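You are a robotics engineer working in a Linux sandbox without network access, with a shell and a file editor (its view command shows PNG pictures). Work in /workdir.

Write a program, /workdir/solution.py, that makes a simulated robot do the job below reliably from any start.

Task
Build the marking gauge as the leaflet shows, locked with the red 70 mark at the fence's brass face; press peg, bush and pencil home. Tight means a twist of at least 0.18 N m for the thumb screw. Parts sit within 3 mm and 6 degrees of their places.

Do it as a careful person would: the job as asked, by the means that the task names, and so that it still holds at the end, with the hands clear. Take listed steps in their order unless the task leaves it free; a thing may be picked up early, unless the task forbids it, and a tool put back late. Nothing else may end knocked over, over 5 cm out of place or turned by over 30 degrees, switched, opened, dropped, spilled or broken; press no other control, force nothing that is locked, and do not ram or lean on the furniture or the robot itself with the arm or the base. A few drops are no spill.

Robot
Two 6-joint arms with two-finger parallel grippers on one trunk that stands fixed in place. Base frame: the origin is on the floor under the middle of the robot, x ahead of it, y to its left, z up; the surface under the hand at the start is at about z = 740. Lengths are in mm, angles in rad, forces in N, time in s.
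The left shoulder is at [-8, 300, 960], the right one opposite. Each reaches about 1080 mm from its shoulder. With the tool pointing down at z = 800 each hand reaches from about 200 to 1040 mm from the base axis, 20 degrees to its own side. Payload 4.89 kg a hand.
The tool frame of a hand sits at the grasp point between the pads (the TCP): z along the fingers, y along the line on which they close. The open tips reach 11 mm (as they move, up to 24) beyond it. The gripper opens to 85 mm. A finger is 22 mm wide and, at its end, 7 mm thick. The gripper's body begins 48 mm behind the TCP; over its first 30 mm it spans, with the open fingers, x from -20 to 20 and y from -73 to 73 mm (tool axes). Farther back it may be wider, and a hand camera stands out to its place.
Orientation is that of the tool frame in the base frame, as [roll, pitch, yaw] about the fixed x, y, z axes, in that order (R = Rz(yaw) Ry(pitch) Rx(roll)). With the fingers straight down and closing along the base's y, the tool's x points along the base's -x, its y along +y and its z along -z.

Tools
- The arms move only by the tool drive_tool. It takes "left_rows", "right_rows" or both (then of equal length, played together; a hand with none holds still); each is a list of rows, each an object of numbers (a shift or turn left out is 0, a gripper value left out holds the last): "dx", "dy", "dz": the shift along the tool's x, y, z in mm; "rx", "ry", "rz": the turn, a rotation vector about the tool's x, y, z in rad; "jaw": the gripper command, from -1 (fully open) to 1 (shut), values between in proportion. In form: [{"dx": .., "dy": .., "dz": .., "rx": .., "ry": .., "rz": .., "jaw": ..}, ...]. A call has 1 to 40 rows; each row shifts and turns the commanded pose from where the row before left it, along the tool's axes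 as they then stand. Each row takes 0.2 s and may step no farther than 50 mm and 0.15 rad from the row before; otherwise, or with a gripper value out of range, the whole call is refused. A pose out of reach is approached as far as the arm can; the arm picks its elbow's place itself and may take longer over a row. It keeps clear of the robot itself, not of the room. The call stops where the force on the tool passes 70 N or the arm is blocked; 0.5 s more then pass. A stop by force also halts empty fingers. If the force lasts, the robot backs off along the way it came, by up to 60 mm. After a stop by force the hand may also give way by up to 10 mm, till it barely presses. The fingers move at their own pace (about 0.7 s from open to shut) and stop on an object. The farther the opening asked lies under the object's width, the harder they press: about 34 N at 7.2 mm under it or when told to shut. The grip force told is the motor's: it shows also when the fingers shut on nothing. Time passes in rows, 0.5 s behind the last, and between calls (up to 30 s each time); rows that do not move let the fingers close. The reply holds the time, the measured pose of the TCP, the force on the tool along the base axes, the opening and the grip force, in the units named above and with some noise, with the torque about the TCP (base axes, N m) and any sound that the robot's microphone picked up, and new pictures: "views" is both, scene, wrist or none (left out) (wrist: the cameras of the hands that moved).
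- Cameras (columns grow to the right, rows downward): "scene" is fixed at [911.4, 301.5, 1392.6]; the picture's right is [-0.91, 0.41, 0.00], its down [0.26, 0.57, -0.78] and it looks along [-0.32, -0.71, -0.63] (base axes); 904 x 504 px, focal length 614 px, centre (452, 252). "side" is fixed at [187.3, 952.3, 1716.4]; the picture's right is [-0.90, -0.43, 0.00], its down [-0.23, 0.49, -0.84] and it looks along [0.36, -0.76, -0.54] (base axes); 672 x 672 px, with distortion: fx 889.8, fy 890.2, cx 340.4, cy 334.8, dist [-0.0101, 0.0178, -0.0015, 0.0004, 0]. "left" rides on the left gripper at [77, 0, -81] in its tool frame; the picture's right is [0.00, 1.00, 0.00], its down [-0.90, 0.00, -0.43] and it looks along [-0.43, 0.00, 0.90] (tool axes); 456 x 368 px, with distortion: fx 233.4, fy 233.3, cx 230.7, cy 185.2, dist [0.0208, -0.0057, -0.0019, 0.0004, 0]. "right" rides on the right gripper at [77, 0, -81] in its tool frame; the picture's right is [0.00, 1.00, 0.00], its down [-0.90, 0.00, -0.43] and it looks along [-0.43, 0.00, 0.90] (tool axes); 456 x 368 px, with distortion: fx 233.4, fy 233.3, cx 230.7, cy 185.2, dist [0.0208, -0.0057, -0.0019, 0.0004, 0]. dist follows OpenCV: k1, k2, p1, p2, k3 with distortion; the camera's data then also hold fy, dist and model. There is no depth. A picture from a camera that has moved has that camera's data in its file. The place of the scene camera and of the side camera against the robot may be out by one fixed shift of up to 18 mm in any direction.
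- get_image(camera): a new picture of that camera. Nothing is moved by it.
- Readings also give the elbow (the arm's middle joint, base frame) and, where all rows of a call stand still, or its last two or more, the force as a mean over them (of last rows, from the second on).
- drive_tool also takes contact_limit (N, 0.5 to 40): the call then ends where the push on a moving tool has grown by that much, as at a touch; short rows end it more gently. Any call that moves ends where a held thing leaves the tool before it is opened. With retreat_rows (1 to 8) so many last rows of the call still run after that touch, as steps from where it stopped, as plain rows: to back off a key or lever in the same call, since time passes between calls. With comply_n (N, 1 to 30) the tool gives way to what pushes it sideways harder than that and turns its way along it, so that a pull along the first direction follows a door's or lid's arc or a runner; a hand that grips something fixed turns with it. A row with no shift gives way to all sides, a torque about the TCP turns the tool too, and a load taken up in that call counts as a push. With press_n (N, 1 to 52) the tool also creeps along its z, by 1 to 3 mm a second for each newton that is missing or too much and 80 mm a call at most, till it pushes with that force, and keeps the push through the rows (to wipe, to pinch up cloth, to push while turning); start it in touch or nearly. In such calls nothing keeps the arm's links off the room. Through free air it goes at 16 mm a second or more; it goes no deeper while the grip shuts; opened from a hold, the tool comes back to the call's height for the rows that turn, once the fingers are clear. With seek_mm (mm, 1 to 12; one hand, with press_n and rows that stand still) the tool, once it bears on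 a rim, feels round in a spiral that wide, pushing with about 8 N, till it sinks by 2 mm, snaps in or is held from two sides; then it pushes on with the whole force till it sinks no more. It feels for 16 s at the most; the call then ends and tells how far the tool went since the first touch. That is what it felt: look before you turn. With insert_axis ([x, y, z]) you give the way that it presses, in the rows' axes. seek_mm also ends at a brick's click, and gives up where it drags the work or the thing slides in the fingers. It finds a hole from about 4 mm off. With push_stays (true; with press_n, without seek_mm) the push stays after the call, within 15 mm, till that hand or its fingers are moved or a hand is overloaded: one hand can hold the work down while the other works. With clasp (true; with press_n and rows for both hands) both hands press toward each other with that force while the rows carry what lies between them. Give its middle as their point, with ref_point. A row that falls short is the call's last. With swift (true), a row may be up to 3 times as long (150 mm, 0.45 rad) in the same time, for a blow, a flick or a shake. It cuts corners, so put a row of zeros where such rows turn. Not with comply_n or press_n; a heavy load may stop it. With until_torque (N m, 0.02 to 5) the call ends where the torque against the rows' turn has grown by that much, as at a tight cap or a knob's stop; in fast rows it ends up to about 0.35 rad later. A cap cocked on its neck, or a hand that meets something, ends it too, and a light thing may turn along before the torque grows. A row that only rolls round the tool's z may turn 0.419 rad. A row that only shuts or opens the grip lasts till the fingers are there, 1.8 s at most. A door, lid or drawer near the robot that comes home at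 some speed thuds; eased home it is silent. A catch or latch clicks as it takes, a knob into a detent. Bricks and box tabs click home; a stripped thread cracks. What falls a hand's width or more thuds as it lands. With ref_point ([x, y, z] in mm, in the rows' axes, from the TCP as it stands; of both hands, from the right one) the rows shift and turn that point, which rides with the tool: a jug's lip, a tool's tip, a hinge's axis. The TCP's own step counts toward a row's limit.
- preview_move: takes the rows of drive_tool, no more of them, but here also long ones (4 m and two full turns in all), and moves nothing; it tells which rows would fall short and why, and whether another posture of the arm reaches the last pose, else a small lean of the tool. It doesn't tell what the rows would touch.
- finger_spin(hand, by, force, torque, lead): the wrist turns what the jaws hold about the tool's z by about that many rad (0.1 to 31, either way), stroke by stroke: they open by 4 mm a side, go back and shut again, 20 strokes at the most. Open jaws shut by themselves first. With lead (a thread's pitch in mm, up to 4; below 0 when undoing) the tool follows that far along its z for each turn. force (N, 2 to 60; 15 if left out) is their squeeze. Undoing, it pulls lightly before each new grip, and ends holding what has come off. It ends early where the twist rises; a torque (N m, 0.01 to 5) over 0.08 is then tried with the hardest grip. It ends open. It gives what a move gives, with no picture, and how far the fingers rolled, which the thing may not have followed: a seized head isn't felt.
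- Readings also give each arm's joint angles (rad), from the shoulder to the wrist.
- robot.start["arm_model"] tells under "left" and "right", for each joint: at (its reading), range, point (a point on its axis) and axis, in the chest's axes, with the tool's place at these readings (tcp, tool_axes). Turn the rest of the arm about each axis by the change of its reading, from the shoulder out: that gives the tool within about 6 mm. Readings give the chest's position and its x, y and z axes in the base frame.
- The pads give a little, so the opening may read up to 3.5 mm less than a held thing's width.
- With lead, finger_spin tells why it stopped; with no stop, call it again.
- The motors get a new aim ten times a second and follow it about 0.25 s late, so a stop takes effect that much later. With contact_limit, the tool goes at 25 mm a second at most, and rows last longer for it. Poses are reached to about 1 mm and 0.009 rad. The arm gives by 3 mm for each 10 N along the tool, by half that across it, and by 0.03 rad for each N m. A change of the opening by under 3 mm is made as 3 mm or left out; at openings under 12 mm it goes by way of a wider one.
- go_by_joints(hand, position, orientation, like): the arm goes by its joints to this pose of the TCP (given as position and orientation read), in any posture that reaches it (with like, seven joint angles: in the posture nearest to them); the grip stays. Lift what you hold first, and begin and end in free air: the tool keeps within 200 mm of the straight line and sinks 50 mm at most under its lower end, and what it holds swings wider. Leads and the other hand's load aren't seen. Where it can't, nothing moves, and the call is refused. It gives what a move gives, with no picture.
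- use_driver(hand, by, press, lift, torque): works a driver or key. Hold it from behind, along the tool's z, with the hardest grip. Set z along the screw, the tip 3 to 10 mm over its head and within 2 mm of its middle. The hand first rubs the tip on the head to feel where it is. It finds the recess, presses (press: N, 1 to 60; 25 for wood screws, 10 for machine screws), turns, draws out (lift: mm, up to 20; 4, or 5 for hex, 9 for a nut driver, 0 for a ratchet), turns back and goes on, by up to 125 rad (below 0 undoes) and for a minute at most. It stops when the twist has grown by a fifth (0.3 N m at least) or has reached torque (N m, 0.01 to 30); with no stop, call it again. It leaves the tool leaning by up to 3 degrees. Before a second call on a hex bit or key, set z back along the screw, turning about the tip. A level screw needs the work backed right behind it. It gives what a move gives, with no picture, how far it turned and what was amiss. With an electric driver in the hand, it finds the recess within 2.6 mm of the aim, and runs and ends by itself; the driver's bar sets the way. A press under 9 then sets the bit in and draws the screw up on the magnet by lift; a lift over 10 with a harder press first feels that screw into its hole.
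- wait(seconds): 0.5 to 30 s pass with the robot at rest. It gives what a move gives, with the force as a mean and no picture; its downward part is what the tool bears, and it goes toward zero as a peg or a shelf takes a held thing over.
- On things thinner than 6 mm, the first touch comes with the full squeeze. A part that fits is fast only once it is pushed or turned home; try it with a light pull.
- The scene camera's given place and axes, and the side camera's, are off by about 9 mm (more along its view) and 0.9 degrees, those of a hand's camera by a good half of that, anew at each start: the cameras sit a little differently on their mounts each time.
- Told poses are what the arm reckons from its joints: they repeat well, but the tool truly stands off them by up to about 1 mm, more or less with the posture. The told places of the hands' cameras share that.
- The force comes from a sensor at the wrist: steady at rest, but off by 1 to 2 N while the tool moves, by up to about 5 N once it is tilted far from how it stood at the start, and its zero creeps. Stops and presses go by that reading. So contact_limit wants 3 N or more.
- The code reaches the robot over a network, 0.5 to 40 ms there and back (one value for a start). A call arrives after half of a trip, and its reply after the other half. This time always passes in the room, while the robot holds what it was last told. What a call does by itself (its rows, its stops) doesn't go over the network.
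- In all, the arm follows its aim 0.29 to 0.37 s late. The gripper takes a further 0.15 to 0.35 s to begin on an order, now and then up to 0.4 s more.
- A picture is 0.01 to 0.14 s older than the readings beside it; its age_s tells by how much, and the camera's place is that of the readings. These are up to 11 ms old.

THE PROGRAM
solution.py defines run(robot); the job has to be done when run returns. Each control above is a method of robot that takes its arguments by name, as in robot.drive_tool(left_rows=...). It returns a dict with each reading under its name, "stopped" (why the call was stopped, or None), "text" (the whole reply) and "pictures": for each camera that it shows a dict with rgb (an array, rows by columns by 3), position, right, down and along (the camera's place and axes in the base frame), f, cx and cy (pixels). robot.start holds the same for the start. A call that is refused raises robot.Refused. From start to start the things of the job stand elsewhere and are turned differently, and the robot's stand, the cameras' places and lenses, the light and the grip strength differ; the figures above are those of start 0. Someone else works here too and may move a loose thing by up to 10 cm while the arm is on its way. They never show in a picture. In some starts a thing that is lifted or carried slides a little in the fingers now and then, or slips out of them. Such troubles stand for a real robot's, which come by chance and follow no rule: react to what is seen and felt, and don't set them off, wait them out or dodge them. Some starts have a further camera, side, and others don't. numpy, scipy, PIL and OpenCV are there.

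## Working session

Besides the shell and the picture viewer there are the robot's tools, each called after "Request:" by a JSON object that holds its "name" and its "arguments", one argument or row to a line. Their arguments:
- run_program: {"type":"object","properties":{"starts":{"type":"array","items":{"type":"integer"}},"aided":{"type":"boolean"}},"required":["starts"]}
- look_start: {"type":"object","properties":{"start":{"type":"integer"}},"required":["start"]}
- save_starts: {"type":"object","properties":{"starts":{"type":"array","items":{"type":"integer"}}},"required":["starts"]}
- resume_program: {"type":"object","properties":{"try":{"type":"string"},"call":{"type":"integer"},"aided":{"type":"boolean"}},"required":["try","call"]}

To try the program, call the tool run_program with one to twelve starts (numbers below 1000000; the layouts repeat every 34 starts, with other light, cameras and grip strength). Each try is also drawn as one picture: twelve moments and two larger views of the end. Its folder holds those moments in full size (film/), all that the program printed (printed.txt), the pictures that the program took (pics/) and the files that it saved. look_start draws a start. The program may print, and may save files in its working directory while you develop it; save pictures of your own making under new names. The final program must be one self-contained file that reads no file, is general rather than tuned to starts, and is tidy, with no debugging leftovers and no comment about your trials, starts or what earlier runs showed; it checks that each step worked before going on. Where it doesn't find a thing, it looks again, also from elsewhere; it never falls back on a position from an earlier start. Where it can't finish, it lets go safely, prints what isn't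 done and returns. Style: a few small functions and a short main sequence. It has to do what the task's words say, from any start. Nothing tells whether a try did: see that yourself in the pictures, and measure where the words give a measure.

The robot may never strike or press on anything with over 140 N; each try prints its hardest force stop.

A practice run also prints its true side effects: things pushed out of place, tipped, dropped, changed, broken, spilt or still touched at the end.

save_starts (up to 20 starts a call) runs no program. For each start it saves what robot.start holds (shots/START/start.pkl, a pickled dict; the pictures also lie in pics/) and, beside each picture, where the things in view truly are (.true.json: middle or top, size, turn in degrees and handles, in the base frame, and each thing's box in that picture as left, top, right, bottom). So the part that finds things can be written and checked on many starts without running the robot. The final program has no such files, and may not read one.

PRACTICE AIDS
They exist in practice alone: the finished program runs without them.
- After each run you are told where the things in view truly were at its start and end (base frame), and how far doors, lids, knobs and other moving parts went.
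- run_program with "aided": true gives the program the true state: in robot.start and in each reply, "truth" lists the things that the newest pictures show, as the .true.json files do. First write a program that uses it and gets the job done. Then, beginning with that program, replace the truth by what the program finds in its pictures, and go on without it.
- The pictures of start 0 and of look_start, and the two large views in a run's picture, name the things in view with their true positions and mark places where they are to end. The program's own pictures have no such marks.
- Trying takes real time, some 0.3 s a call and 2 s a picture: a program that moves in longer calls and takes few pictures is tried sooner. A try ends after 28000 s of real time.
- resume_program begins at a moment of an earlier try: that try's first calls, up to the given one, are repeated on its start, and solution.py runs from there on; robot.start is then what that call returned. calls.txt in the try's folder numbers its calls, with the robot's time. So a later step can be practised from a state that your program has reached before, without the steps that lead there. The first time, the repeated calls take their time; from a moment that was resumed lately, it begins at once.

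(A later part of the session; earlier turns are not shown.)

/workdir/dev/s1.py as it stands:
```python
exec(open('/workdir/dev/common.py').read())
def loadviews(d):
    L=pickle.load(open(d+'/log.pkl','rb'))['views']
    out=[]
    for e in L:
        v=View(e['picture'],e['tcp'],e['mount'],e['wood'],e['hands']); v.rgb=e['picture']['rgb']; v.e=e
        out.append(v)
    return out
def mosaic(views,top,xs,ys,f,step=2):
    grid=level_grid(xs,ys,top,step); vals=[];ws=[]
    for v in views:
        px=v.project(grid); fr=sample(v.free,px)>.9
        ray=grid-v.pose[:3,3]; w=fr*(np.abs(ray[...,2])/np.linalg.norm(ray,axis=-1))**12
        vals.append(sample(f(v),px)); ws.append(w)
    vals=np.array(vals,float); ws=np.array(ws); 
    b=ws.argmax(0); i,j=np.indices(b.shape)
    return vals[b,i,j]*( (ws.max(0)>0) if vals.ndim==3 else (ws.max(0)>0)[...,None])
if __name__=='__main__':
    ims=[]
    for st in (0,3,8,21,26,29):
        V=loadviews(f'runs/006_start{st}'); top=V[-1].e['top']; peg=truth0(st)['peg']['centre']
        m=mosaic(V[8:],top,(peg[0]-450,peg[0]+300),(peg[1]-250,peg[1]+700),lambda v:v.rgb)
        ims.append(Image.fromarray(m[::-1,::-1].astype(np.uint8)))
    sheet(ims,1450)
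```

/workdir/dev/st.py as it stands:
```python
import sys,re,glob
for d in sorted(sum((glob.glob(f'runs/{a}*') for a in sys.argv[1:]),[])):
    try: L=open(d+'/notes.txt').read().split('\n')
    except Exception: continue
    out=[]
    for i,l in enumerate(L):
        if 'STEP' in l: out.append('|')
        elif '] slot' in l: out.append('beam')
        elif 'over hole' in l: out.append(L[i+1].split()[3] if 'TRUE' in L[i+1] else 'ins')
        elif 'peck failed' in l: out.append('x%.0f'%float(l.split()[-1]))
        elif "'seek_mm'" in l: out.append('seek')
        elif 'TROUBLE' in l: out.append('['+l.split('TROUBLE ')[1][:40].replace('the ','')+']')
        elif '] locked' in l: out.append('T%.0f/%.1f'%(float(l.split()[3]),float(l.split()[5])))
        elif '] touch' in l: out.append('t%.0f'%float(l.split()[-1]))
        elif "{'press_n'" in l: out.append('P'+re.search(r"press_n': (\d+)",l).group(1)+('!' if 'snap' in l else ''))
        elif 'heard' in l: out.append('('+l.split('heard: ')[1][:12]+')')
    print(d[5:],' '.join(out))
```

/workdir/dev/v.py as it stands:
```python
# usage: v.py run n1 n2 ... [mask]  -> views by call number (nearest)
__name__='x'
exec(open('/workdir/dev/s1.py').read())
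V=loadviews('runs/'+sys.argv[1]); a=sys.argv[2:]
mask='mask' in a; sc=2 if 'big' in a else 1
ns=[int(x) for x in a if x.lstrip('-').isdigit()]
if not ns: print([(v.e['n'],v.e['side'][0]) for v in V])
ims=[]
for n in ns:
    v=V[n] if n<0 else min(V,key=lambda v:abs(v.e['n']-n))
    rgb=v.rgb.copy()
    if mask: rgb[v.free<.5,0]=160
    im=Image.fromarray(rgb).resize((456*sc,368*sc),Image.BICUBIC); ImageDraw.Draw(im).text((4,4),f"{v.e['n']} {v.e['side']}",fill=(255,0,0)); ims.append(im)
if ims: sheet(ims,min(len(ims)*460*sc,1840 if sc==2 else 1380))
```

Request:
{"name": "run_program", "arguments": {
  "starts": [54,34,36,40,46,56,61,66,38,41,43,44],
  "aided": true
}}

```text
start 54: the program ran to its end; ended at 627 s after 407 calls; force stops 0; side effects: none; picture: runs/032_start54/film.png
truly, at the start (base frame, mm): gauge fence middle [568.0, -324.0, 768.0], turned -41.0 degrees; gauge beam middle [578.0, -443.0, 749.0], turned -13.0 degrees; thumb screw middle [777.0, -573.0, 753.0], turned 91.0 degrees; stop peg middle [735.0, -503.0, 775.0], turned -90.0 degrees; pencil bush middle [680.0, -191.0, 750.0], turned 178.0 degrees; pencil stub middle [734.0, -460.0, 786.0], turned -90.0 degrees; orange nail tin middle [600.0, 2.0, 769.0], turned -113.0 degrees; yellow nail tin middle [600.0, 80.0, 769.0], turned -130.0 degrees; black nail tin middle [678.0, 2.0, 769.0], turned -79.0 degrees; handle knob middle [530.0, 40.0, 751.0], turned -90.0 degrees; white nail tin middle [678.0, 80.0, 769.0], turned -96.0 degrees; blue nail tin middle [756.0, 2.0, 769.0], turned -45.0 degrees; red nail tin middle [756.0, 80.0, 769.0], turned -62.0 degrees; tote floor middle [610.0, 270.0, 747.0], turned -90.0 degrees; long divider middle [735.0, 240.0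, 764.0], turned -90.0 degrees; tote side middle [775.0, 240.0, 764.0], turned -90.0 degrees
truly, at the end (base frame, mm): gauge fence middle [402.0, -228.0, 768.0], turned -92.0 degrees; gauge beam middle [403.0, -229.0, 767.0], turned -91.0 degrees; thumb screw middle [403.0, -228.0, 797.0], turned 126.0 degrees; stop peg middle [404.0, -144.0, 776.0], turned 29.0 degrees; pencil bush middle [401.0, -314.0, 773.0], turned 117.0 degrees; pencil stub middle [401.0, -314.0, 788.0], turned -77.0 degrees; handle knob middle [530.0, 40.0, 751.0], turned -90.0 degrees; orange nail tin middle [600.0, 2.0, 769.0], turned -113.0 degrees; yellow nail tin middle [600.0, 80.0, 769.0], turned -130.0 degrees; black nail tin middle [678.0, 2.0, 769.0], turned -79.0 degrees; white nail tin middle [678.0, 80.0, 769.0], turned -96.0 degrees; blue nail tin middle [756.0, 2.0, 769.0], turned -45.0 degrees; red nail tin middle [756.0, 80.0, 769.0], turned -62.0 degrees; tote floor middle [610.0, 270.0, 747.0], turned -90.0 degrees

start 34: the program ran to its end; ended at 605 s after 404 calls; force stops 0; side effects: none; picture: runs/032_start34/film.png
truly, at the start (base frame, mm): gauge fence middle [850.0, -492.0, 768.0], turned 175.0 degrees; gauge beam middle [585.0, -275.0, 749.0], turned -84.0 degrees; thumb screw middle [823.0, -221.0, 753.0], turned 140.0 degrees; stop peg middle [785.0, -453.0, 775.0], turned -90.0 degrees; pencil bush middle [805.0, -122.0, 750.0], turned 68.0 degrees; pencil stub middle [784.0, -410.0, 786.0], turned -90.0 degrees; orange nail tin middle [650.0, 52.0, 769.0], turned -113.0 degrees; handle knob middle [580.0, 90.0, 751.0], turned -90.0 degrees; yellow nail tin middle [650.0, 130.0, 769.0], turned -130.0 degrees; black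 nail tin middle [728.0, 52.0, 769.0], turned -79.0 degrees
truly, at the end (base frame, mm): gauge fence middle [452.0, -229.0, 768.0], turned -92.0 degrees; gauge beam middle [452.0, -229.0, 767.0], turned -91.0 degrees; thumb screw middle [452.0, -229.0, 797.0], turned -165.0 degrees; stop peg middle [454.0, -144.0, 776.0], turned 29.0 degrees; pencil bush middle [450.0, -314.0, 773.0], turned 142.0 degrees; pencil stub middle [450.0, -314.0, 788.0], turned -173.0 degrees; handle knob middle [580.0, 90.0, 751.0], turned -90.0 degrees; orange nail tin middle [650.0, 52.0, 769.0], turned -113.0 degrees; yellow nail tin middle [650.0, 130.0, 769.0], turned -130.0 degrees; black nail tin middle [728.0, 52.0, 769.0], turned -79.0 degrees; white nail tin middle [728.0, 130.0, 769.0], turned -96.0 degrees; blue nail tin middle [806.0, 52.0, 769.0], turned -45.0 degrees; red nail tin middle [806.0, 130.0, 769.0], turned -62.0 degrees
Mishap: the beam has slipped out of the fingers.
Mishap: the beam has slipped out of the fingers.
Mishap: the screw has slipped out of the fingers.

start 36: the program ran to its end; ended at 540 s after 361 calls; force stops 0; side effects: none; picture: runs/032_start36/film.png
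truly, at the start (base frame, mm): gauge fence middle [795.0, -484.0, 768.0], turned -130.0 degrees; gauge beam middle [571.0, -265.0, 749.0], turned -175.0 degrees; thumb screw middle [724.0, -180.0, 753.0], turned 150.0 degrees; stop peg middle [735.0, -503.0, 775.0], turned -90.0 degrees; pencil bush middle [640.0, -145.0, 750.0], turned 8.0 degrees; pencil stub middle [734.0, -460.0, 786.0], turned -90.0 degrees; yellow nail tin middle [600.0, 80.0, 769.0], turned -130.0 degrees; orange nail tin middle [600.0, 2.0, 769.0], turned -113.0 degrees; handle knob middle [530.0, 40.0, 751.0], turned -90.0 degrees; white nail tin middle [678.0, 80.0, 769.0], turned -96.0 degrees; black nail tin middle [678.0, 2.0, 769.0], turned -79.0 degrees; red nail tin middle [756.0, 80.0, 769.0], turned -62.0 degrees; blue nail tin middle [756.0, 2.0, 769.0], turned -45.0 degrees; tote floor middle [610.0, 270.0, 747.0], turned -90.0 degrees; long divider middle [735.0, 240.0, 764.0], turned -90.0 degrees; tote side middle [775.0, 240.0, 764.0], turned -90.0 degrees
truly, at the end (base frame, mm): gauge fence middle [400.0, -229.0, 768.0], turned -91.0 degrees; gauge beam middle [400.0, -230.0, 767.0], turned -91.0 degrees; thumb screw middle [400.0, -229.0, 797.0], turned 122.0 degrees; stop peg middle [402.0, -145.0, 776.0], turned 29.0 degrees; pencil bush middle [398.0, -315.0, 773.0], turned -17.0 degrees; pencil stub middle [398.0, -315.0, 788.0], turned -94.0 degrees; handle knob middle [530.0, 40.0, 751.0], turned -90.0 degrees; orange nail tin middle [600.0, 2.0, 769.0], turned -113.0 degrees; yellow nail tin middle [600.0, 80.0, 769.0], turned -130.0 degrees; black nail tin middle [678.0, 2.0, 769.0], turned -79.0 degrees; white nail tin middle [678.0, 80.0, 769.0], turned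 -96.0 degrees; blue nail tin middle [756.0, 2.0, 769.0], turned -45.0 degrees; red nail tin middle [756.0, 80.0, 769.0], turned -62.0 degrees; tote floor middle [610.0, 270.0, 747.0], turned -90.0 degrees

start 40: the program ran to its end; ended at 612 s after 411 calls; force stops 0; side effects: none; picture: runs/032_start40/film.png
truly, at the start (base frame, mm): gauge fence middle [781.0, -564.0, 768.0], turned -81.0 degrees; gauge beam middle [643.0, -158.0, 749.0], turned -95.0 degrees; thumb screw middle [524.0, -352.0, 753.0], turned -80.0 degrees; stop peg middle [735.0, -503.0, 775.0], turned -90.0 degrees; pencil bush middle [601.0, -397.0, 750.0], turned -150.0 degrees; pencil stub middle [734.0, -460.0, 786.0], turned -90.0 degrees; orange nail tin middle [600.0, 2.0, 769.0], turned -113.0 degrees; handle knob middle [530.0, 40.0, 751.0], turned -90.0 degrees; yellow nail tin middle [600.0, 80.0, 769.0], turned -130.0 degrees; black nail tin middle [678.0, 2.0, 769.0], turned -79.0 degrees; white nail tin middle [678.0, 80.0, 769.0], turned -96.0 degrees; blue nail tin middle [756.0, 2.0, 769.0], turned -45.0 degrees; red nail tin middle [756.0, 80.0, 769.0], turned -62.0 degrees
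truly, at the end (base frame, mm): gauge fence middle [403.0, -233.0, 768.0], turned -89.0 degrees; gauge beam middle [403.0, -234.0, 767.0], turned -88.0 degrees; thumb screw middle [403.0, -233.0, 797.0], turned -120.0 degrees; stop peg middle [400.0, -149.0, 776.0], turned 31.0 degrees; pencil bush middle [405.0, -319.0, 773.0], turned 99.0 degrees; pencil stub middle [405.0, -319.0, 788.0], turned -81.0 degrees; handle knob middle [530.0, 40.0, 751.0], turned -90.0 degrees; orange nail tin middle [600.0, 2.0, 769.0], turned -113.0 degrees; yellow nail tin middle [600.0, 80.0, 769.0], turned -130.0 degrees; black nail tin middle [678.0, 2.0, 769.0], turned -79.0 degrees; white nail tin middle [678.0, 80.0, 769.0], turned -96.0 degrees; blue nail tin middle [756.0, 2.0, 769.0], turned -45.0 degrees; red nail tin middle [756.0, 80.0, 769.0], turned -62.0 degrees; tote floor middle [610.0, 270.0, 747.0], turned -90.0 degrees
Mishap: the beam is not in the fingers.
Mishap: the beam is not where it was.

start 46: the program ran to its end; ended at 537 s after 355 calls; force stops 0; side effects: none; picture: runs/032_start46/film.png
truly, at the start (base frame, mm): gauge fence middle [561.0, -361.0, 768.0], turned 92.0 degrees; gauge beam middle [691.0, -191.0, 749.0], turned 140.0 degrees; thumb screw middle [779.0, -338.0, 753.0], turned 24.0 degrees; stop peg middle [785.0, -553.0, 775.0], turned -90.0 degrees; pencil bush middle [848.0, -503.0, 750.0], turned -142.0 degrees; pencil stub middle [784.0, -510.0, 786.0], turned -90.0 degrees; orange nail tin middle [650.0, -48.0, 769.0], turned -113.0 degrees; handle knob middle [580.0, -10.0, 751.0], turned -90.0 degrees; yellow nail tin middle [650.0, 30.0, 769.0], turned -130.0 degrees; black nail tin middle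 [728.0, -48.0, 769.0], turned -79.0 degrees; white nail tin middle [728.0, 30.0, 769.0], turned -96.0 degrees; blue nail tin middle [806.0, -48.0, 769.0], turned -45.0 degrees; red nail tin middle [806.0, 30.0, 769.0], turned -62.0 degrees; tote floor middle [660.0, 220.0, 747.0], turned -90.0 degrees; long divider middle [785.0, 190.0, 764.0], turned -90.0 degrees; tote side middle [825.0, 190.0, 764.0], turned -90.0 degrees
truly, at the end (base frame, mm): gauge fence middle [451.0, -234.0, 768.0], turned -90.0 degrees; gauge beam middle [451.0, -234.0, 767.0], turned -91.0 degrees; thumb screw middle [451.0, -234.0, 797.0], turned 121.0 degrees; stop peg middle [452.0, -149.0, 776.0], turned 59.0 degrees; pencil bush middle [450.0, -319.0, 773.0], turned -106.0 degrees; pencil stub middle [450.0, -319.0, 788.0], turned -104.0 degrees; handle knob middle [580.0, -10.0, 751.0], turned -90.0 degrees; orange nail tin middle [650.0, -48.0, 769.0], turned -113.0 degrees; yellow nail tin middle [650.0, 30.0, 769.0], turned -130.0 degrees; black nail tin middle [728.0, -48.0, 769.0], turned -79.0 degrees; white nail tin middle [728.0, 30.0, 769.0], turned -96.0 degrees; blue nail tin middle [806.0, -48.0, 769.0], turned -45.0 degrees; red nail tin middle [806.0, 30.0, 769.0], turned -62.0 degrees; tote floor middle [660.0, 220.0, 747.0], turned -90.0 degrees

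start 56: the program ran to its end; ended at 551 s after 358 calls; force stops 0; side effects: none; picture: runs/032_start56/film.png
truly, at the start (base frame, mm): gauge fence middle [595.0, -352.0, 768.0], turned 31.0 degrees; gauge beam middle [679.0, -166.0, 749.0], turned -75.0 degrees; thumb screw middle [578.0, -503.0, 753.0], turned -133.0 degrees; stop peg middle [785.0, -453.0, 775.0], turned -90.0 degrees; pencil bush middle [603.0, -141.0, 750.0], turned -77.0 degrees; pencil stub middle [784.0, -410.0, 786.0], turned -90.0 degrees; orange nail tin middle [650.0, 52.0, 769.0], turned -113.0 degrees; handle knob middle [580.0, 90.0, 751.0], turned -90.0 degrees; black nail tin middle [728.0, 52.0, 769.0], turned -79.0 degrees; yellow nail tin middle [650.0, 130.0, 769.0], turned -130.0 degrees; white nail tin middle [728.0, 130.0, 769.0], turned -96.0 degrees; blue nail tin middle [806.0, 52.0, 769.0], turned -45.0 degrees; red nail tin middle [806.0, 130.0, 769.0], turned -62.0 degrees
truly, at the end (base frame, mm): gauge fence middle [449.0, -233.0, 768.0], turned -91.0 degrees; gauge beam middle [449.0, -234.0, 767.0], turned -90.0 degrees; thumb screw middle [449.0, -233.0, 797.0], turned 125.0 degrees; stop peg middle [449.0, -149.0, 776.0], turned 44.0 degrees; pencil bush middle [449.0, -319.0, 773.0], turned 29.0 degrees; pencil stub middle [449.0, -319.0, 788.0], turned -114.0 degrees; handle knob middle [580.0, 90.0, 751.0], turned -90.0 degrees; orange nail tin middle [650.0, 52.0, 769.0], turned -113.0 degrees; yellow nail tin middle [650.0, 130.0, 769.0], turned -130.0 degrees; black nail tin middle [728.0, 52.0, 769.0], turned -79.0 degrees; blue nail tin middle [806.0, 52.0, 769.0], turned -45.0 degrees; red nail tin middle [806.0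, 130.0, 769.0], turned -62.0 degrees

start 61: the program ran to its end; ended at 583 s after 370 calls; force stops 0; side effects: none; picture: runs/032_start61/film.png
truly, at the start (base frame, mm): gauge fence middle [781.0, -291.0, 768.0], turned 1.0 degrees; gauge beam middle [879.0, -243.0, 749.0], turned 98.0 degrees; thumb screw middle [900.0, -561.0, 753.0], turned -40.0 degrees; stop peg middle [835.0, -503.0, 775.0], turned -90.0 degrees; pencil bush middle [759.0, -134.0, 750.0], turned -60.0 degrees; pencil stub middle [834.0, -460.0, 786.0], turned -90.0 degrees; handle knob middle [630.0, 40.0, 751.0], turned -90.0 degrees; orange nail tin middle [700.0, 2.0, 769.0], turned -113.0 degrees; yellow nail tin middle [700.0, 80.0, 769.0], turned -130.0 degrees; black nail tin middle [778.0, 2.0, 769.0], turned -79.0 degrees; white nail tin middle [778.0, 80.0, 769.0], turned -96.0 degrees; blue nail tin middle [856.0, 2.0, 769.0], turned -45.0 degrees; red nail tin middle [856.0, 80.0, 769.0], turned -62.0 degrees; tote floor middle [710.0, 270.0, 747.0], turned -90.0 degrees; long divider middle [835.0, 240.0, 764.0], turned -90.0 degrees
truly, at the end (base frame, mm): gauge fence middle [501.0, -230.0, 768.0], turned -90.0 degrees; gauge beam middle [501.0, -231.0, 767.0], turned -90.0 degrees; thumb screw middle [501.0, -230.0, 797.0], turned -142.0 degrees; stop peg middle [501.0, -146.0, 776.0], turned 30.0 degrees; pencil bush middle [502.0, -316.0, 773.0], turned 58.0 degrees; pencil stub middle [502.0, -316.0, 788.0], turned 169.0 degrees; handle knob middle [630.0, 40.0, 751.0], turned -90.0 degrees; orange nail tin middle [700.0, 2.0, 769.0], turned -113.0 degrees; yellow nail tin middle [700.0, 80.0, 769.0], turned -130.0 degrees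; black nail tin middle [778.0, 2.0, 769.0], turned -79.0 degrees; white nail tin middle [778.0, 80.0, 769.0], turned -96.0 degrees; blue nail tin middle [856.0, 2.0, 769.0], turned -45.0 degrees; red nail tin middle [856.0, 80.0, 769.0], turned -62.0 degrees; tote floor middle [710.0, 270.0, 747.0], turned -90.0 degrees
Mishap: the bush has slipped out of the fingers.

start 66: the program ran to its end; ended at 584 s after 407 calls; force stops 0; side effects: none; picture: runs/032_start66/film.png
truly, at the start (base frame, mm): gauge fence middle [588.0, -381.0, 768.0], turned 120.0 degrees; gauge beam middle [724.0, -219.0, 749.0], turned 136.0 degrees; thumb screw middle [789.0, -333.0, 753.0], turned 1.0 degrees; stop peg middle [735.0, -503.0, 775.0], turned -90.0 degrees; pencil bush middle [782.0, -413.0, 750.0], turned -18.0 degrees; pencil stub middle [734.0, -460.0, 786.0], turned -90.0 degrees; orange nail tin middle [600.0, 2.0, 769.0], turned -113.0 degrees; handle knob middle [530.0, 40.0, 751.0], turned -90.0 degrees; yellow nail tin middle [600.0, 80.0, 769.0], turned -130.0 degrees; black nail tin middle [678.0, 2.0, 769.0], turned -79.0 degrees; white nail tin middle [678.0, 80.0, 769.0], turned -96.0 degrees; blue nail tin middle [756.0, 2.0, 769.0], turned -45.0 degrees
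truly, at the end (base frame, mm): gauge fence middle [404.0, -229.0, 768.0], turned 90.0 degrees; gauge beam middle [404.0, -229.0, 767.0], turned 90.0 degrees; thumb screw middle [404.0, -229.0, 797.0], turned 155.0 degrees; stop peg middle [450.0, -569.0, 747.0], turned -20.0 degrees; pencil bush middle [782.0, -413.0, 750.0], turned -18.0 degrees; pencil stub middle [734.0, -460.0, 786.0], turned -90.0 degrees; handle knob middle [530.0, 40.0, 751.0], turned -90.0 degrees; orange nail tin middle [600.0, 2.0, 769.0], turned -113.0 degrees; yellow nail tin middle [600.0, 80.0, 769.0], turned -130.0 degrees; black nail tin middle [678.0, 2.0, 769.0], turned -79.0 degrees; white nail tin middle [678.0, 80.0, 769.0], turned -96.0 degrees; blue nail tin middle [756.0, 2.0, 769.0], turned -45.0 degrees; red nail tin middle [756.0, 80.0, 769.0], turned -62.0 degrees; tote floor middle [610.0, 270.0, 747.0], turned -90.0 degrees
Mishap: the peg has slipped out of the fingers.
Mishap: the peg is not in the fingers.
Mishap: the peg is not in the fingers.
Mishap: the peg is not in the fingers.
Mishap: the peg is not in the fingers.
Mishap: the peg is not in the fingers.
Mishap: the peg is not in the fingers.
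Mishap: the peg has slipped out of the fingers.
Mishap: the peg is not where it was.
Mishap: the peg is not where it was.
Not done: peg; turning the gauge; bush; pencil

start 38: the program ran to its end; ended at 562 s after 366 calls; force stops 0; side effects: none; picture: runs/032_start38/film.png
truly, at the start (base frame, mm): gauge fence middle [697.0, -151.0, 768.0], turned 100.0 degrees; gauge beam middle [630.0, -421.0, 749.0], turned -30.0 degrees; thumb screw middle [747.0, -242.0, 753.0], turned -28.0 degrees; stop peg middle [785.0, -503.0, 775.0], turned -90.0 degrees; pencil bush middle [844.0, -250.0, 750.0], turned -80.0 degrees; pencil stub middle [784.0, -460.0, 786.0], turned -90.0 degrees; yellow nail tin middle [650.0, 80.0, 769.0], turned -130.0 degrees; handle knob middle [580.0, 40.0, 751.0], turned -90.0 degrees; orange nail tin middle [650.0, 2.0, 769.0], turned -113.0 degrees; white nail tin middle [728.0, 80.0, 769.0], turned -96.0 degrees; black nail tin middle [728.0, 2.0, 769.0], turned -79.0 degrees; tote floor middle [660.0, 270.0, 747.0], turned -90.0 degrees; red nail tin middle [806.0, 80.0, 769.0], turned -62.0 degrees; blue nail tin middle [806.0, 2.0, 769.0], turned -45.0 degrees; long divider middle [785.0, 240.0, 764.0], turned -90.0 degrees; tote side middle [825.0, 240.0, 764.0], turned -90.0 degrees
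truly, at the end (base frame, mm): gauge fence middle [457.0, -231.0, 768.0], turned -90.0 degrees; gauge beam middle [457.0, -231.0, 767.0], turned -90.0 degrees; thumb screw middle [457.0, -231.0, 797.0], turned -38.0 degrees; stop peg middle [457.0, -146.0, 776.0], turned 29.0 degrees; pencil bush middle [456.0, -316.0, 773.0], turned 127.0 degrees; pencil stub middle [456.0, -316.0, 788.0], turned -80.0 degrees; handle knob middle [580.0, 40.0, 751.0], turned -90.0 degrees; orange nail tin middle [650.0, 2.0, 769.0], turned -113.0 degrees; yellow nail tin middle [650.0, 80.0, 769.0], turned -130.0 degrees; black nail tin middle [728.0, 2.0, 769.0], turned -79.0 degrees; white nail tin middle [728.0, 80.0, 769.0], turned -96.0 degrees; blue nail tin middle [806.0, 2.0, 769.0], turned -45.0 degrees; red nail tin middle [806.0, 80.0, 769.0], turned -62.0 degrees; tote floor middle [660.0, 270.0, 747.0], turned -90.0 degrees
Mishap: the fence is not where it was.
Mishap: the screw has slipped out of the fingers.

start 41: the program ran to its end; ended at 570 s after 375 calls; force stops 0; side effects: none; picture: runs/032_start41/film.png
truly, at the start (base frame, mm): gauge fence middle [610.0, -375.0, 768.0], turned 67.0 degrees; gauge beam middle [767.0, -214.0, 749.0], turned 68.0 degrees; thumb screw middle [672.0, -299.0, 753.0], turned 148.0 degrees; stop peg middle [785.0, -453.0, 775.0], turned -90.0 degrees; pencil bush middle [849.0, -190.0, 750.0], turned -144.0 degrees; pencil stub middle [784.0, -410.0, 786.0], turned -90.0 degrees; orange nail tin middle [650.0, 52.0, 769.0], turned -113.0 degrees; handle knob middle [580.0, 90.0, 751.0], turned -90.0 degrees; yellow nail tin middle [650.0, 130.0, 769.0], turned -130.0 degrees; black nail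 tin middle [728.0, 52.0, 769.0], turned -79.0 degrees; white nail tin middle [728.0, 130.0, 769.0], turned -96.0 degrees; blue nail tin middle [806.0, 52.0, 769.0], turned -45.0 degrees; red nail tin middle [806.0, 130.0, 769.0], turned -62.0 degrees; tote floor middle [660.0, 320.0, 747.0], turned -90.0 degrees
truly, at the end (base frame, mm): gauge fence middle [457.0, -232.0, 768.0], turned -91.0 degrees; gauge beam middle [457.0, -232.0, 767.0], turned -90.0 degrees; thumb screw middle [457.0, -232.0, 797.0], turned 113.0 degrees; stop peg middle [457.0, -147.0, 776.0], turned 29.0 degrees; pencil bush middle [456.0, -317.0, 773.0], turned 148.0 degrees; pencil stub middle [456.0, -317.0, 788.0], turned -179.0 degrees; handle knob middle [580.0, 90.0, 751.0], turned -90.0 degrees; orange nail tin middle [650.0, 52.0, 769.0], turned -113.0 degrees; yellow nail tin middle [650.0, 130.0, 769.0], turned -130.0 degrees; black nail tin middle [728.0, 52.0, 769.0], turned -79.0 degrees; white nail tin middle [728.0, 130.0, 769.0], turned -96.0 degrees; blue nail tin middle [806.0, 52.0, 769.0], turned -45.0 degrees; red nail tin middle [806.0, 130.0, 769.0], turned -62.0 degrees
Mishap: the beam is not in the fingers.

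start 43: the program ran to its end; ended at 464 s after 303 calls; force stops 0; side effects: none; picture: runs/032_start43/film.png
truly, at the start (base frame, mm): gauge fence middle [780.0, -130.0, 768.0], turned 9.0 degrees; gauge beam middle [674.0, -186.0, 749.0], turned -112.0 degrees; thumb screw middle [569.0, -264.0, 753.0], turned -156.0 degrees; stop peg middle [785.0, -453.0, 775.0], turned -90.0 degrees; pencil bush middle [741.0, -309.0, 750.0], turned 0.0 degrees; pencil stub middle [784.0, -410.0, 786.0], turned -90.0 degrees; orange nail tin middle [650.0, 52.0, 769.0], turned -113.0 degrees; yellow nail tin middle [650.0, 130.0, 769.0], turned -130.0 degrees; handle knob middle [580.0, 90.0, 751.0], turned -90.0 degrees; black nail tin middle [728.0, 52.0, 769.0], turned -79.0 degrees; white nail tin middle [728.0, 130.0, 769.0], turned -96.0 degrees; blue nail tin middle [806.0, 52.0, 769.0], turned -45.0 degrees; red nail tin middle [806.0, 130.0, 769.0], turned -62.0 degrees; tote floor middle [660.0, 320.0, 747.0], turned -90.0 degrees; long divider middle [785.0, 290.0, 764.0], turned -90.0 degrees
truly, at the end (base frame, mm): gauge fence middle [452.0, -229.0, 768.0], turned 89.0 degrees; gauge beam middle [452.0, -228.0, 767.0], turned 90.0 degrees; thumb screw middle [452.0, -229.0, 797.0], turned -66.0 degrees; stop peg middle [469.0, -302.0, 747.0], turned -128.0 degrees; pencil bush middle [741.0, -311.0, 750.0], turned -50.0 degrees; pencil stub middle [784.0, -410.0, 786.0], turned -90.0 degrees; orange nail tin middle [650.0, 52.0, 769.0], turned -113.0 degrees; black nail tin middle [728.0, 52.0, 769.0], turned -79.0 degrees; white nail tin middle [728.0, 130.0, 769.0], turned -96.0 degrees; blue nail tin middle [806.0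, 52.0, 769.0], turned -45.0 degrees; red nail tin middle [806.0, 130.0, 769.0], turned -62.0 degrees
Mishap: the beam has slipped out of the fingers.
Mishap: the beam has slipped out of the fingers.
Mishap: the peg has slipped out of the fingers.
Mishap: the peg is not where it was.
Mishap: no grip on the peg is free.
Mishap: no grip on the peg is free.
Mishap: no grip on the peg is free.
Mishap: no grip on the peg is free.
Mishap: no grip on the peg is free.
Mishap: no grip on the peg is free.
Mishap: no grip on the peg is free.
Mishap: no grip on the peg is free.
Not done: peg; turning the gauge; bush; pencil

start 44: the program ran to its end; ended at 538 s after 350 calls; force stops 0; side effects: none; picture: runs/032_start44/film.png
truly, at the start (base frame, mm): gauge fence middle [592.0, -285.0, 768.0], turned -178.0 degrees; gauge beam middle [721.0, -329.0, 749.0], turned 85.0 degrees; thumb screw middle [643.0, -346.0, 753.0], turned -93.0 degrees; stop peg middle [785.0, -453.0, 775.0], turned -90.0 degrees; pencil bush middle [780.0, -262.0, 750.0], turned -47.0 degrees; pencil stub middle [784.0, -411.0, 786.0], turned -90.0 degrees; handle knob middle [580.0, 90.0, 751.0], turned -90.0 degrees; orange nail tin middle [650.0, 52.0, 769.0], turned -113.0 degrees; yellow nail tin middle [650.0, 130.0, 769.0], turned -130.0 degrees; black nail tin middle [728.0, 52.0, 769.0], turned -79.0 degrees; white nail tin middle [728.0, 130.0, 769.0], turned -96.0 degrees
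truly, at the end (base frame, mm): gauge fence middle [455.0, -230.0, 768.0], turned -90.0 degrees; gauge beam middle [455.0, -230.0, 767.0], turned -90.0 degrees; thumb screw middle [455.0, -230.0, 797.0], turned 115.0 degrees; stop peg middle [455.0, -145.0, 776.0], turned 30.0 degrees; pencil bush middle [455.0, -315.0, 773.0], turned 120.0 degrees; pencil stub middle [455.0, -315.0, 788.0], turned -173.0 degrees; handle knob middle [580.0, 90.0, 751.0], turned -90.0 degrees; orange nail tin middle [650.0, 52.0, 769.0], turned -113.0 degrees; yellow nail tin middle [650.0, 130.0, 769.0], turned -130.0 degrees; black nail tin middle [728.0, 52.0, 769.0], turned -79.0 degrees; white nail tin middle [728.0, 130.0, 769.0], turned -96.0 degrees; blue nail tin middle [806.0, 52.0, 769.0], turned -45.0 degrees
```

```bash
cd /workdir; python3 dev/st.py 032 | cut -c5-420; for s in 66 43; do echo; sed -n '/STEP peg/,$p' runs/032_start$s/notes.txt | cut -c1-175 | sed 's/drive_tool right//; s/{.foot_top_z.://' | head -48; done
```

```text
start34 | | [beam has slipped out of fingers] [beam has slipped out of fingers] beam | (thud | stopp) [screw has slipped out of fingers] screw T33/-0.6 | peg t5 P30! | | bush x5 seek t-3 P30! | pencil t-0 P30!
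start36 | | beam | screw x-1 T29/-1.1 | peg t5 P30! | | bush t-0 P30! | pencil t1 P30 P36!
start38 | | [fence is not where it was] beam | [screw has slipped out of fingers] screw T31/0.4 | peg t5 P30! | | bush t-0 P30! | pencil t1 P30!
start40 | | [beam is not in fingers] [beam is not where it was] beam | screw T28/0.7 | peg t4 P30! | | bush x4 seek t-2 P30! | pencil t0 P30!
start41 | | [beam is not in fingers] beam | screw x1 T40/-0.6 | peg t5 P30! | | bush x5 seek t-2 P30! | pencil t-0 P30 P36!
start43 | | [beam has slipped out of fingers] [beam has slipped out of fingers] beam | screw T33/-0.8 | [peg has slipped out of fingers] [peg is not where it was] [no grip on peg is free] [no grip on peg is free] [no grip on peg is free] [no grip on peg is free] [no grip on peg is free] [no grip on peg is free] [no grip on peg is free] [no grip on peg is free]
start44 | | beam | screw T39/0.8 | peg t5 P30! | | bush x3 seek t-1 P30! | pencil t0 P30!
start46 | | beam | screw T28/0.7 | peg x1 x2 x1 x1 t5 P30! | | bush x3 seek t-1 P30! | pencil t0 P30!
start54 | | beam | screw x0 T29/0.0 | peg x2 x2 x2 x2 x1 x2 t5 P30! | | bush t-0 P30! | pencil t1 P30!
start56 | | beam | screw T28/-0.6 | peg t5 P30! | | bush x2 seek t-1 P30! | pencil t1 P30 P36!
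start61 | | beam | screw T31/-0.0 | peg t5 P30! | | [bush has slipped out of fingers] bush x5 seek t-2 P30! | pencil t0 P30!
start66 | | beam | screw T43/-0.7 | [peg has slipped out of fingers] [peg is not in fingers] [peg is not in fingers] [peg is not in fingers] [peg is not in fingers] [peg is not in fingers] [peg is not in fingers] peg x1 x1 x1 [peg has slipped out of fingers] [peg is not where it was] [peg is not where it was]

[206 t324] STEP peg
[208 t326] spot right beam [ 403.4 -229.1  767.4] yaw 89.9 tilt 0.1 0.92 moved [-0.1  1.1 -0. ]
[208 t326]    TRUE beam [404.0, -229.0, 767.0] 90.0 0  [757.0, 778.0]}
[208 t326] take peg hold [ 0.   1.8 29. ] width 14 along [ 0.  -1.3 -9.9]
[211 t332] spot right peg [ 735.2 -504.3  775. ] yaw -24.4 tilt 0.0 0.8 moved [ 0.4 -1.9 -0. ]
[211 t332]    TRUE peg [735.0, -503.0, 775.0] -90.0 0  [760.0, 790.0]}
[217 t339]      {'contact_limit': 8} [735.2, -502.2, 804.7] F [-1.1, -1.4, -0.1] M [0.21, -0.14, 0.0] gap 28.4 
[218 t341] gripped right 14.1 of 14 [-1.  -1.2  0. ]
[220 t345]      {} [454.4, -342.7, 842.6] F [-0.8, -0.5, 0.0] M [0.07, -0.11, -0.02] gap 0.0 stopped in row 12 (right hand): the held thing left the tool; the 
[220 t345] TROUBLE the peg has slipped out of the fingers
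[226 t352] found peg [ 465.6 -315.2  746.8] yaw 125.0 tilt 79.0 [0.93, 0.0, 0.0, 0.0, 0.13]
[226 t352]    TRUE peg [465.0, -315.0, 747.0] -141.0 90  [739.0, 755.0]}
[228 t354] spot right beam [ 403.6 -229.3  767.4] yaw 90.0 tilt 0.1 0.92 moved [ 0.3 -0.2 -0. ]
[228 t354]    TRUE beam [404.0, -229.0, 767.0] 90.0 1  [757.0, 778.0]}
[228 t354] take peg hold [-15.2  -0.   28.2] width 14 along [-2.9  4.1 -8.7]
[231 t358] spot right peg [ 466.2 -315.5  746.8] yaw 128.5 tilt 79.0 0.86 moved [ 0.6 -0.3 -0. ]
[231 t358]    TRUE peg [465.0, -315.0, 747.0] -141.0 90  [739.0, 755.0]}
[237 t365]      {'contact_limit': 8} [482.0, -335.2, 767.5] F [1.0, 1.4, 2.9] M [-0.39, -0.01, 0.12] gap 27.9 
[240 t369] gripped right 0.0 of 14 [ 2.1 -1.9 12.4]
[242 t373] TROUBLE the peg is not in the fingers
[246 t377] found peg [ 464.  -315.   746.8] yaw 127.0 tilt 79.0 [0.92, 0.0, 0.0, 0.0, 0.15]
[246 t377]    TRUE peg [464.0, -315.0, 747.0] -141.0 90  [738.0, 756.0]}
[248 t379] spot right beam [ 403.6 -229.   767.4] yaw 89.9 tilt 0.1 0.92 moved [-0.   0.3 -0. ]
[248 t379]    TRUE beam [404.0, -229.0, 767.0] 90.0 1  [757.0, 778.0]}
[248 t379] take peg hold [-15.2  -0.   28.2] width 14 along [-3.   4.  -8.7]
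[251 t383] spot right peg [ 464.6 -315.7  746.8] yaw 129.4 tilt 79.0 0.86 moved [ 0.7 -0.6 -0. ]
[251 t383]    TRUE peg [464.0, -315.0, 747.0] -141.0 90  [738.0, 756.0]}
[257 t390]      {'contact_limit': 8} [480.2, -335.4, 767.6] F [0.3, 0.8, 3.2] M [-0.34, -0.08, 0.04] gap 27.9 
[260 t394] gripped right 0.0 of 14 [ 3.  -1.4 12.2]
[262 t398] TROUBLE the peg is not in the fingers
[266 t402] found peg [ 464.7 -314.1  746.8] yaw 126.8 tilt 79.0 [0.91, 0.0, 0.0, 0.57, 0.16]
[266 t402]    TRUE peg [465.0, -314.0, 747.0] -141.0 90  [738.0, 756.0]}
[268 t404] spot right beam [ 403.5 -229.3  767.4] yaw 90.0 tilt 0.1 0.92 moved [-0.1 -0.3 -0. ]
[268 t404]    TRUE beam [404.0, -229.0, 767.0] 90.0 1  [757.0, 778.0]}
[268 t404] take peg hold [-15.2  -0.   28.2] width 14 along [-3.   4.  -8.7]
[271 t408] spot right peg [ 464.9 -314.5  746.8] yaw 129.6 tilt 79.0 0.87 moved [ 0.2 -0.3 -0. ]
[271 t408]    TRUE peg [465.0, -314.0, 747.0] -141.0 90  [738.0, 756.0]}
[275 t413]      {'contact_limit': 8} [481.7, -334.7, 767.5] F [0.4, 1.5, 2.9] M [-0.4, -0.07, 0.08] gap 27.9 
[280 t419] gripped right 0.0 of 14 [ 2.5 -1.  11.7]
[282 t422] TROUBLE the peg is not in the fingers
[286 t426] found peg [ 465.6 -310.6  746.8] yaw 127.3 tilt 79.0 [0.92, 0.0, 0.0, 0.59, 0.16]
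[286 t426]    TRUE peg [466.0, -311.0, 747.0] -141.0 90  [739.0, 755.0]}
[288 t429] spot right beam [ 403.8 -229.2  767.4] yaw 89.9 tilt 0.1 0.92 moved [ 0.3  0.1 -0. ]
[288 t429]    TRUE beam [404.0, -229.0, 767.0] 90.0 1  [757.0, 778.0]}
[288 t429] take peg hold [-15.2  -0.   28.2] width 14 along [-3.   4.  -8.7]
[291 t433] spot right peg [ 466.4 -311.4  746.8] yaw 129.8 tilt 79.0 0.87 moved [ 0.9 -0.7 -0. ]
[291 t433]    TRUE peg [466.0, -311.0, 747.0] -141.0 90  [739.0, 755.0]}
[294 t437]      {'contact_limit': 8} [483.0, -331.0, 767.1] F [0.1, 1.0, 2.9] M [-0.35, -0.11, 0.06] gap 27.9 

[252 t387] STEP peg
[254 t389] spot right beam [ 452.5 -227.6  767.5] yaw 89.1 tilt 0.1 0.92 moved [-0.1  1.5  0. ]
[254 t389]    TRUE beam [452.0, -229.0, 767.0] 89.0 1  [757.0, 778.0]}
[254 t389] take peg hold [ 0.9  3.5 28.6] width 14 along [-0.7 -2.5 -9.7]
[257 t394] spot right peg [ 785.5 -452.9  775.2] yaw 19.9 tilt 0.0 0.81 moved [ 0.3 -0.2 -0. ]
[257 t394]    TRUE peg [785.0, -453.0, 775.0] -90.0 0  [760.0, 790.0]}
[263 t401]      {'contact_limit': 8} [786.1, -449.1, 804.8] F [0.1, 0.2, 0.5] M [-0.02, 0.06, 0.03] gap 28.3 
[264 t403] gripped right 14.0 of 14 [0.  0.2 0.3]
[266 t408]      {} [460.6, -311.8, 843.0] F [0.4, 0.3, -0.1] M [-0.03, 0.11, 0.0] gap 0.0 stopped in row 12 (right hand): the held thing left the tool; the com
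[266 t408] TROUBLE the peg has slipped out of the fingers
[272 t414] found peg [ 467.8 -304.6  747. ] yaw 161.0 tilt 79.0 [0.76, 0.0, 0.0, 0.55, 0.08]
[272 t414]    TRUE peg [469.0, -302.0, 747.0] -128.0 90  [739.0, 756.0]}
[274 t416] spot right beam [ 452.2 -227.9  767.5] yaw 89.1 tilt 0.1 0.93 moved [-0.3 -0.3  0. ]
[274 t416]    TRUE beam [452.0, -229.0, 767.0] 89.0 1  [757.0, 778.0]}
[274 t416] take peg hold [-15.2   0.   28.2] width 14 along [-4.7  1.6 -8.7]
[277 t419] spot right peg [ 468.9 -305.4  747. ] yaw 161.8 tilt 79.0 0.27 moved [ 1.1 -0.8  0. ]
[277 t419]    TRUE peg [469.0, -302.0, 747.0] -128.0 90  [739.0, 756.0]}
[277 t419] TROUBLE the peg is not where it was
[281 t423] found peg [ 472.8 -299.9  747. ] yaw 104.4 tilt 79.0 [0.72, 0.0, 0.0, 0.55, 0.15]
[281 t423]    TRUE peg [469.0, -302.0, 747.0] -128.0 90  [739.0, 756.0]}
[283 t425] spot right beam [ 452.4 -227.8  767.5] yaw 89.2 tilt 0.1 0.92 moved [0.2 0.1 0. ]
[283 t425]    TRUE beam [452.0, -229.0, 767.0] 89.0 1  [757.0, 778.0]}
[283 t425] TROUBLE no grip on the peg is free
[285 t429] spot right beam [ 452.4 -228.   767.5] yaw 89.2 tilt 0.1 0.92 moved [-0.  -0.2  0. ]
[285 t429]    TRUE beam [452.0, -229.0, 767.0] 89.0 1  [757.0, 778.0]}
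[285 t429] TROUBLE no grip on the peg is free
[287 t433] spot right beam [ 452.4 -228.   767.5] yaw 89.2 tilt 0.1 0.93 moved [ 0. -0.  0.]
[287 t433]    TRUE beam [452.0, -229.0, 767.0] 89.0 1  [757.0, 778.0]}
[287 t433] TROUBLE no grip on the peg is free
[289 t437] spot right beam [ 452.4 -228.   767.5] yaw 89.2 tilt 0.1 0.92 moved [-0. -0.  0.]
[289 t437]    TRUE beam [452.0, -229.0, 767.0] 89.0 1  [757.0, 778.0]}
[289 t437] TROUBLE no grip on the peg is free
[291 t441] spot right beam [ 452.4 -228.   767.5] yaw 89.2 tilt 0.1 0.92 moved [0. 0. 0.]
[291 t441]    TRUE beam [452.0, -229.0, 767.0] 89.0 1  [757.0, 778.0]}
[291 t441] TROUBLE no grip on the peg is free
[293 t445] spot right beam [ 452.4 -228.   767.5] yaw 89.2 tilt 0.1 0.92 moved [-0.  0.  0.]
[293 t445]    TRUE beam [452.0, -229.0, 767.0] 89.0 1  [757.0, 778.0]}
[293 t445] TROUBLE no grip on the peg is free
[295 t449] spot right beam [ 452.4 -228.   767.5] yaw 89.2 tilt 0.1 0.92 moved [0. 0. 0.]
[295 t449]    TRUE beam [452.0, -229.0, 767.0] 89.0 1  [757.0, 778.0]}
[295 t449] TROUBLE no grip on the peg is free
[297 t453] spot right beam [ 452.4 -228.   767.5] yaw 89.2 tilt 0.1 0.92 moved [ 0. -0.  0.]
[297 t453]    TRUE beam [452.0, -229.0, 767.0] 89.0 1  [757.0, 778.0]}
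[297 t453] TROUBLE no grip on the peg is free
[303 t464] real 663.9844813346863
```

```bash
cd /workdir && sed -n '/STEP peg/,$p' runs/032_start66/notes.txt | grep -v "beam \[" | cut -c1-175 | sed 's/drive_tool right//; s/{.foot_top_z.://' | tail -42; grep -h "held thing left" runs/032*/notes.txt | cut -c1-170 | sed 's/drive_tool//; s/F \[.*gap//'; python3 dev/v.py 032_start66 -1 -2 -3 -4 -5 -6
```

```text
[326 t477]    TRUE peg [460.0, -312.0, 747.0] -146.0 90  [737.0, 757.0]}
[328 t480]      {'contact_limit': 8} [474.4, -333.9, 767.7] F [1.4, 1.4, 3.5] M [-0.42, 0.03, 0.12] gap 27.9 
[329 t482] gripped right 0.0 of 14 [ 2.3 -0.7 12.1]
[331 t485] TROUBLE the peg is not in the fingers
[335 t489] found peg [ 461.  -310.7  746.8] yaw 121.5 tilt 79.0 [0.92, 0.0, 0.0, 0.46, 0.14]
[335 t489]    TRUE peg [461.0, -311.0, 747.0] -146.0 90  [737.0, 757.0]}
[337 t491] take peg hold [-15.2  -0.   28.2] width 14 along [-2.6  4.3 -8.7]
[340 t495] spot right peg [ 461.2 -311.1  746.8] yaw 124.4 tilt 79.0 0.85 moved [ 0.2 -0.4  0. ]
[340 t495]    TRUE peg [461.0, -311.0, 747.0] -146.0 90  [737.0, 757.0]}
[346 t503]      {'contact_limit': 8} [476.2, -332.3, 766.8] F [0.8, 0.9, 3.4] M [-0.36, -0.03, 0.08] gap 27.9 
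[351 t509] gripped right 13.2 of 14 [0.5 1.1 3.4]
[356 t516]    TRUE peg [403.0, -314.0, 799.0] -107.0 10  [783.0, 816.0]}
[356 t516]    TRUE fence [404.0, -230.0, 768.0] 90.0 1  [740.0, 796.0]}
[362 t523]      {'contact_limit': 9} [395.5, -300.8, 819.3] F [-0.9, -4.2, -3.6] M [0.05, -0.38, 0.23] gap 12.8 stopped in row 8 (right hand): TOUCH
[362 t523] peck failed (0, 0) 0.9007903340833536
[362 t523]    TRUE peg [403.0, -314.0, 790.0] -107.0 10  [774.0, 807.0]}
[362 t523]    TRUE fence [404.0, -230.0, 768.0] 90.0 1  [740.0, 796.0]}
[369 t532]      {'contact_limit': 9} [395.6, -299.8, 819.0] F [-0.2, -4.5, -3.5] M [-0.04, -0.41, 0.2] gap 12.8 stopped in row 9 (right hand): TOUCH
[369 t532] peck failed (1.9, 0) 1.2007903340833082
[369 t532]    TRUE peg [403.0, -313.0, 790.0] -106.0 11  [773.0, 807.0]}
[369 t532]    TRUE fence [404.0, -230.0, 768.0] 90.0 1  [740.0, 797.0]}
[373 t538]      {'contact_limit': 9} [397.2, -302.4, 819.0] F [-0.7, -4.2, -3.0] M [-0.02, -0.43, 0.24] gap 12.8 stopped in row 9 (right hand): TOUCH
[373 t538] peck failed (-1.9, 0) 1.2007903340833082
[373 t538]    TRUE peg [405.0, -316.0, 790.0] -106.0 11  [773.0, 806.0]}
[373 t538]    TRUE fence [404.0, -230.0, 768.0] 90.0 1  [740.0, 796.0]}
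[377 t543]      {'contact_limit': 9} [397.9, -300.1, 819.0] F [-1.5, -3.3, -4.8] M [-0.04, -0.42, 0.24] gap 0.0 stopped in row 8 (right hand): TOUCH
[377 t543] TROUBLE the peg has slipped out of the fingers
[383 t552] found peg [ 449.5 -568.4  746.8] yaw -102.4 tilt 79.0 [0.78, 0.0, 0.0, 0.0, 0.13]
[383 t552]    TRUE peg [450.0, -569.0, 747.0] -20.0 90  [738.0, 757.0]}
[385 t554] take peg hold [-15.2  -0.   28.2] width 14 along [-1.1 -4.9 -8.7]
[388 t559] spot right peg [ 449.4 -568.7  746.8] yaw -108.3 tilt 79.0 0.4 moved [ 0.  -0.3  0. ]
[388 t559]    TRUE peg [450.0, -569.0, 747.0] -20.0 90  [738.0, 757.0]}
[388 t559] TROUBLE the peg is not where it was
[392 t563] found peg [ 449.5 -568.6  746.8] yaw -105.2 tilt 79.0 [0.85, 0.77, 0.0, 0.0, 0.13]
[392 t563]    TRUE peg [450.0, -569.0, 747.0] -20.0 90  [738.0, 757.0]}
[394 t566] take peg hold [-15.2   0.   28.2] width 14 along [-1.3 -4.8 -8.7]
[397 t570] spot right peg [ 449.4 -568.9  746.8] yaw -108.1 tilt 79.0 0.36 moved [-0.  -0.3  0. ]
[397 t570]    TRUE peg [450.0, -569.0, 747.0] -20.0 90  [738.0, 757.0]}
[397 t570] TROUBLE the peg is not where it was
[401 t575] found peg [ 449.6 -568.9  746.8] yaw -105.3 tilt 79.0 [0.84, 0.7, 0.0, 0.0, 0.12]
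[401 t575]    TRUE peg [450.0, -569.0, 747.0] -20.0 90  [738.0, 757.0]}
[407 t584] real 930.7891585826874
[67 t106]      right {} [560.9, -239.3, 785.7]  0.0 stopped in row 5 (right hand): the held thing left the tool; t
[83 t127]      right {} [573.6, -265.2, 786.6]  0.0 stopped in row 3 (right hand): the held thing left the tool; t
[165 t256]      right {} [532.6, -225.8, 890.1]  0.0 heard: thud | stopped in row 16 (right hand): the held thing 
[133 t212]      right {} [555.6, -238.5, 859.2]  0.0 stopped in row 24 (right hand): the held thing left the tool; 
[61 t106]      right {} [469.2, -96.2, 785.5]  0.0 stopped in row 30 (right hand): the held thing left the tool; the
[80 t133]      right {} [455.2, -90.5, 785.3]  0.0 stopped in row 6 (right hand): the held thing left the tool; the 
[266 t408]      right {} [460.6, -311.8, 843.0]  0.0 stopped in row 12 (right hand): the held thing left the tool; th
[271 t414]      right {} [566.0, -264.8, 822.5]  0.0 stopped in row 19 (right hand): the held thing left the tool;
[220 t345]      right {} [454.4, -342.7, 842.6]  0.0 stopped in row 12 (right hand): the held thing left the tool;
```

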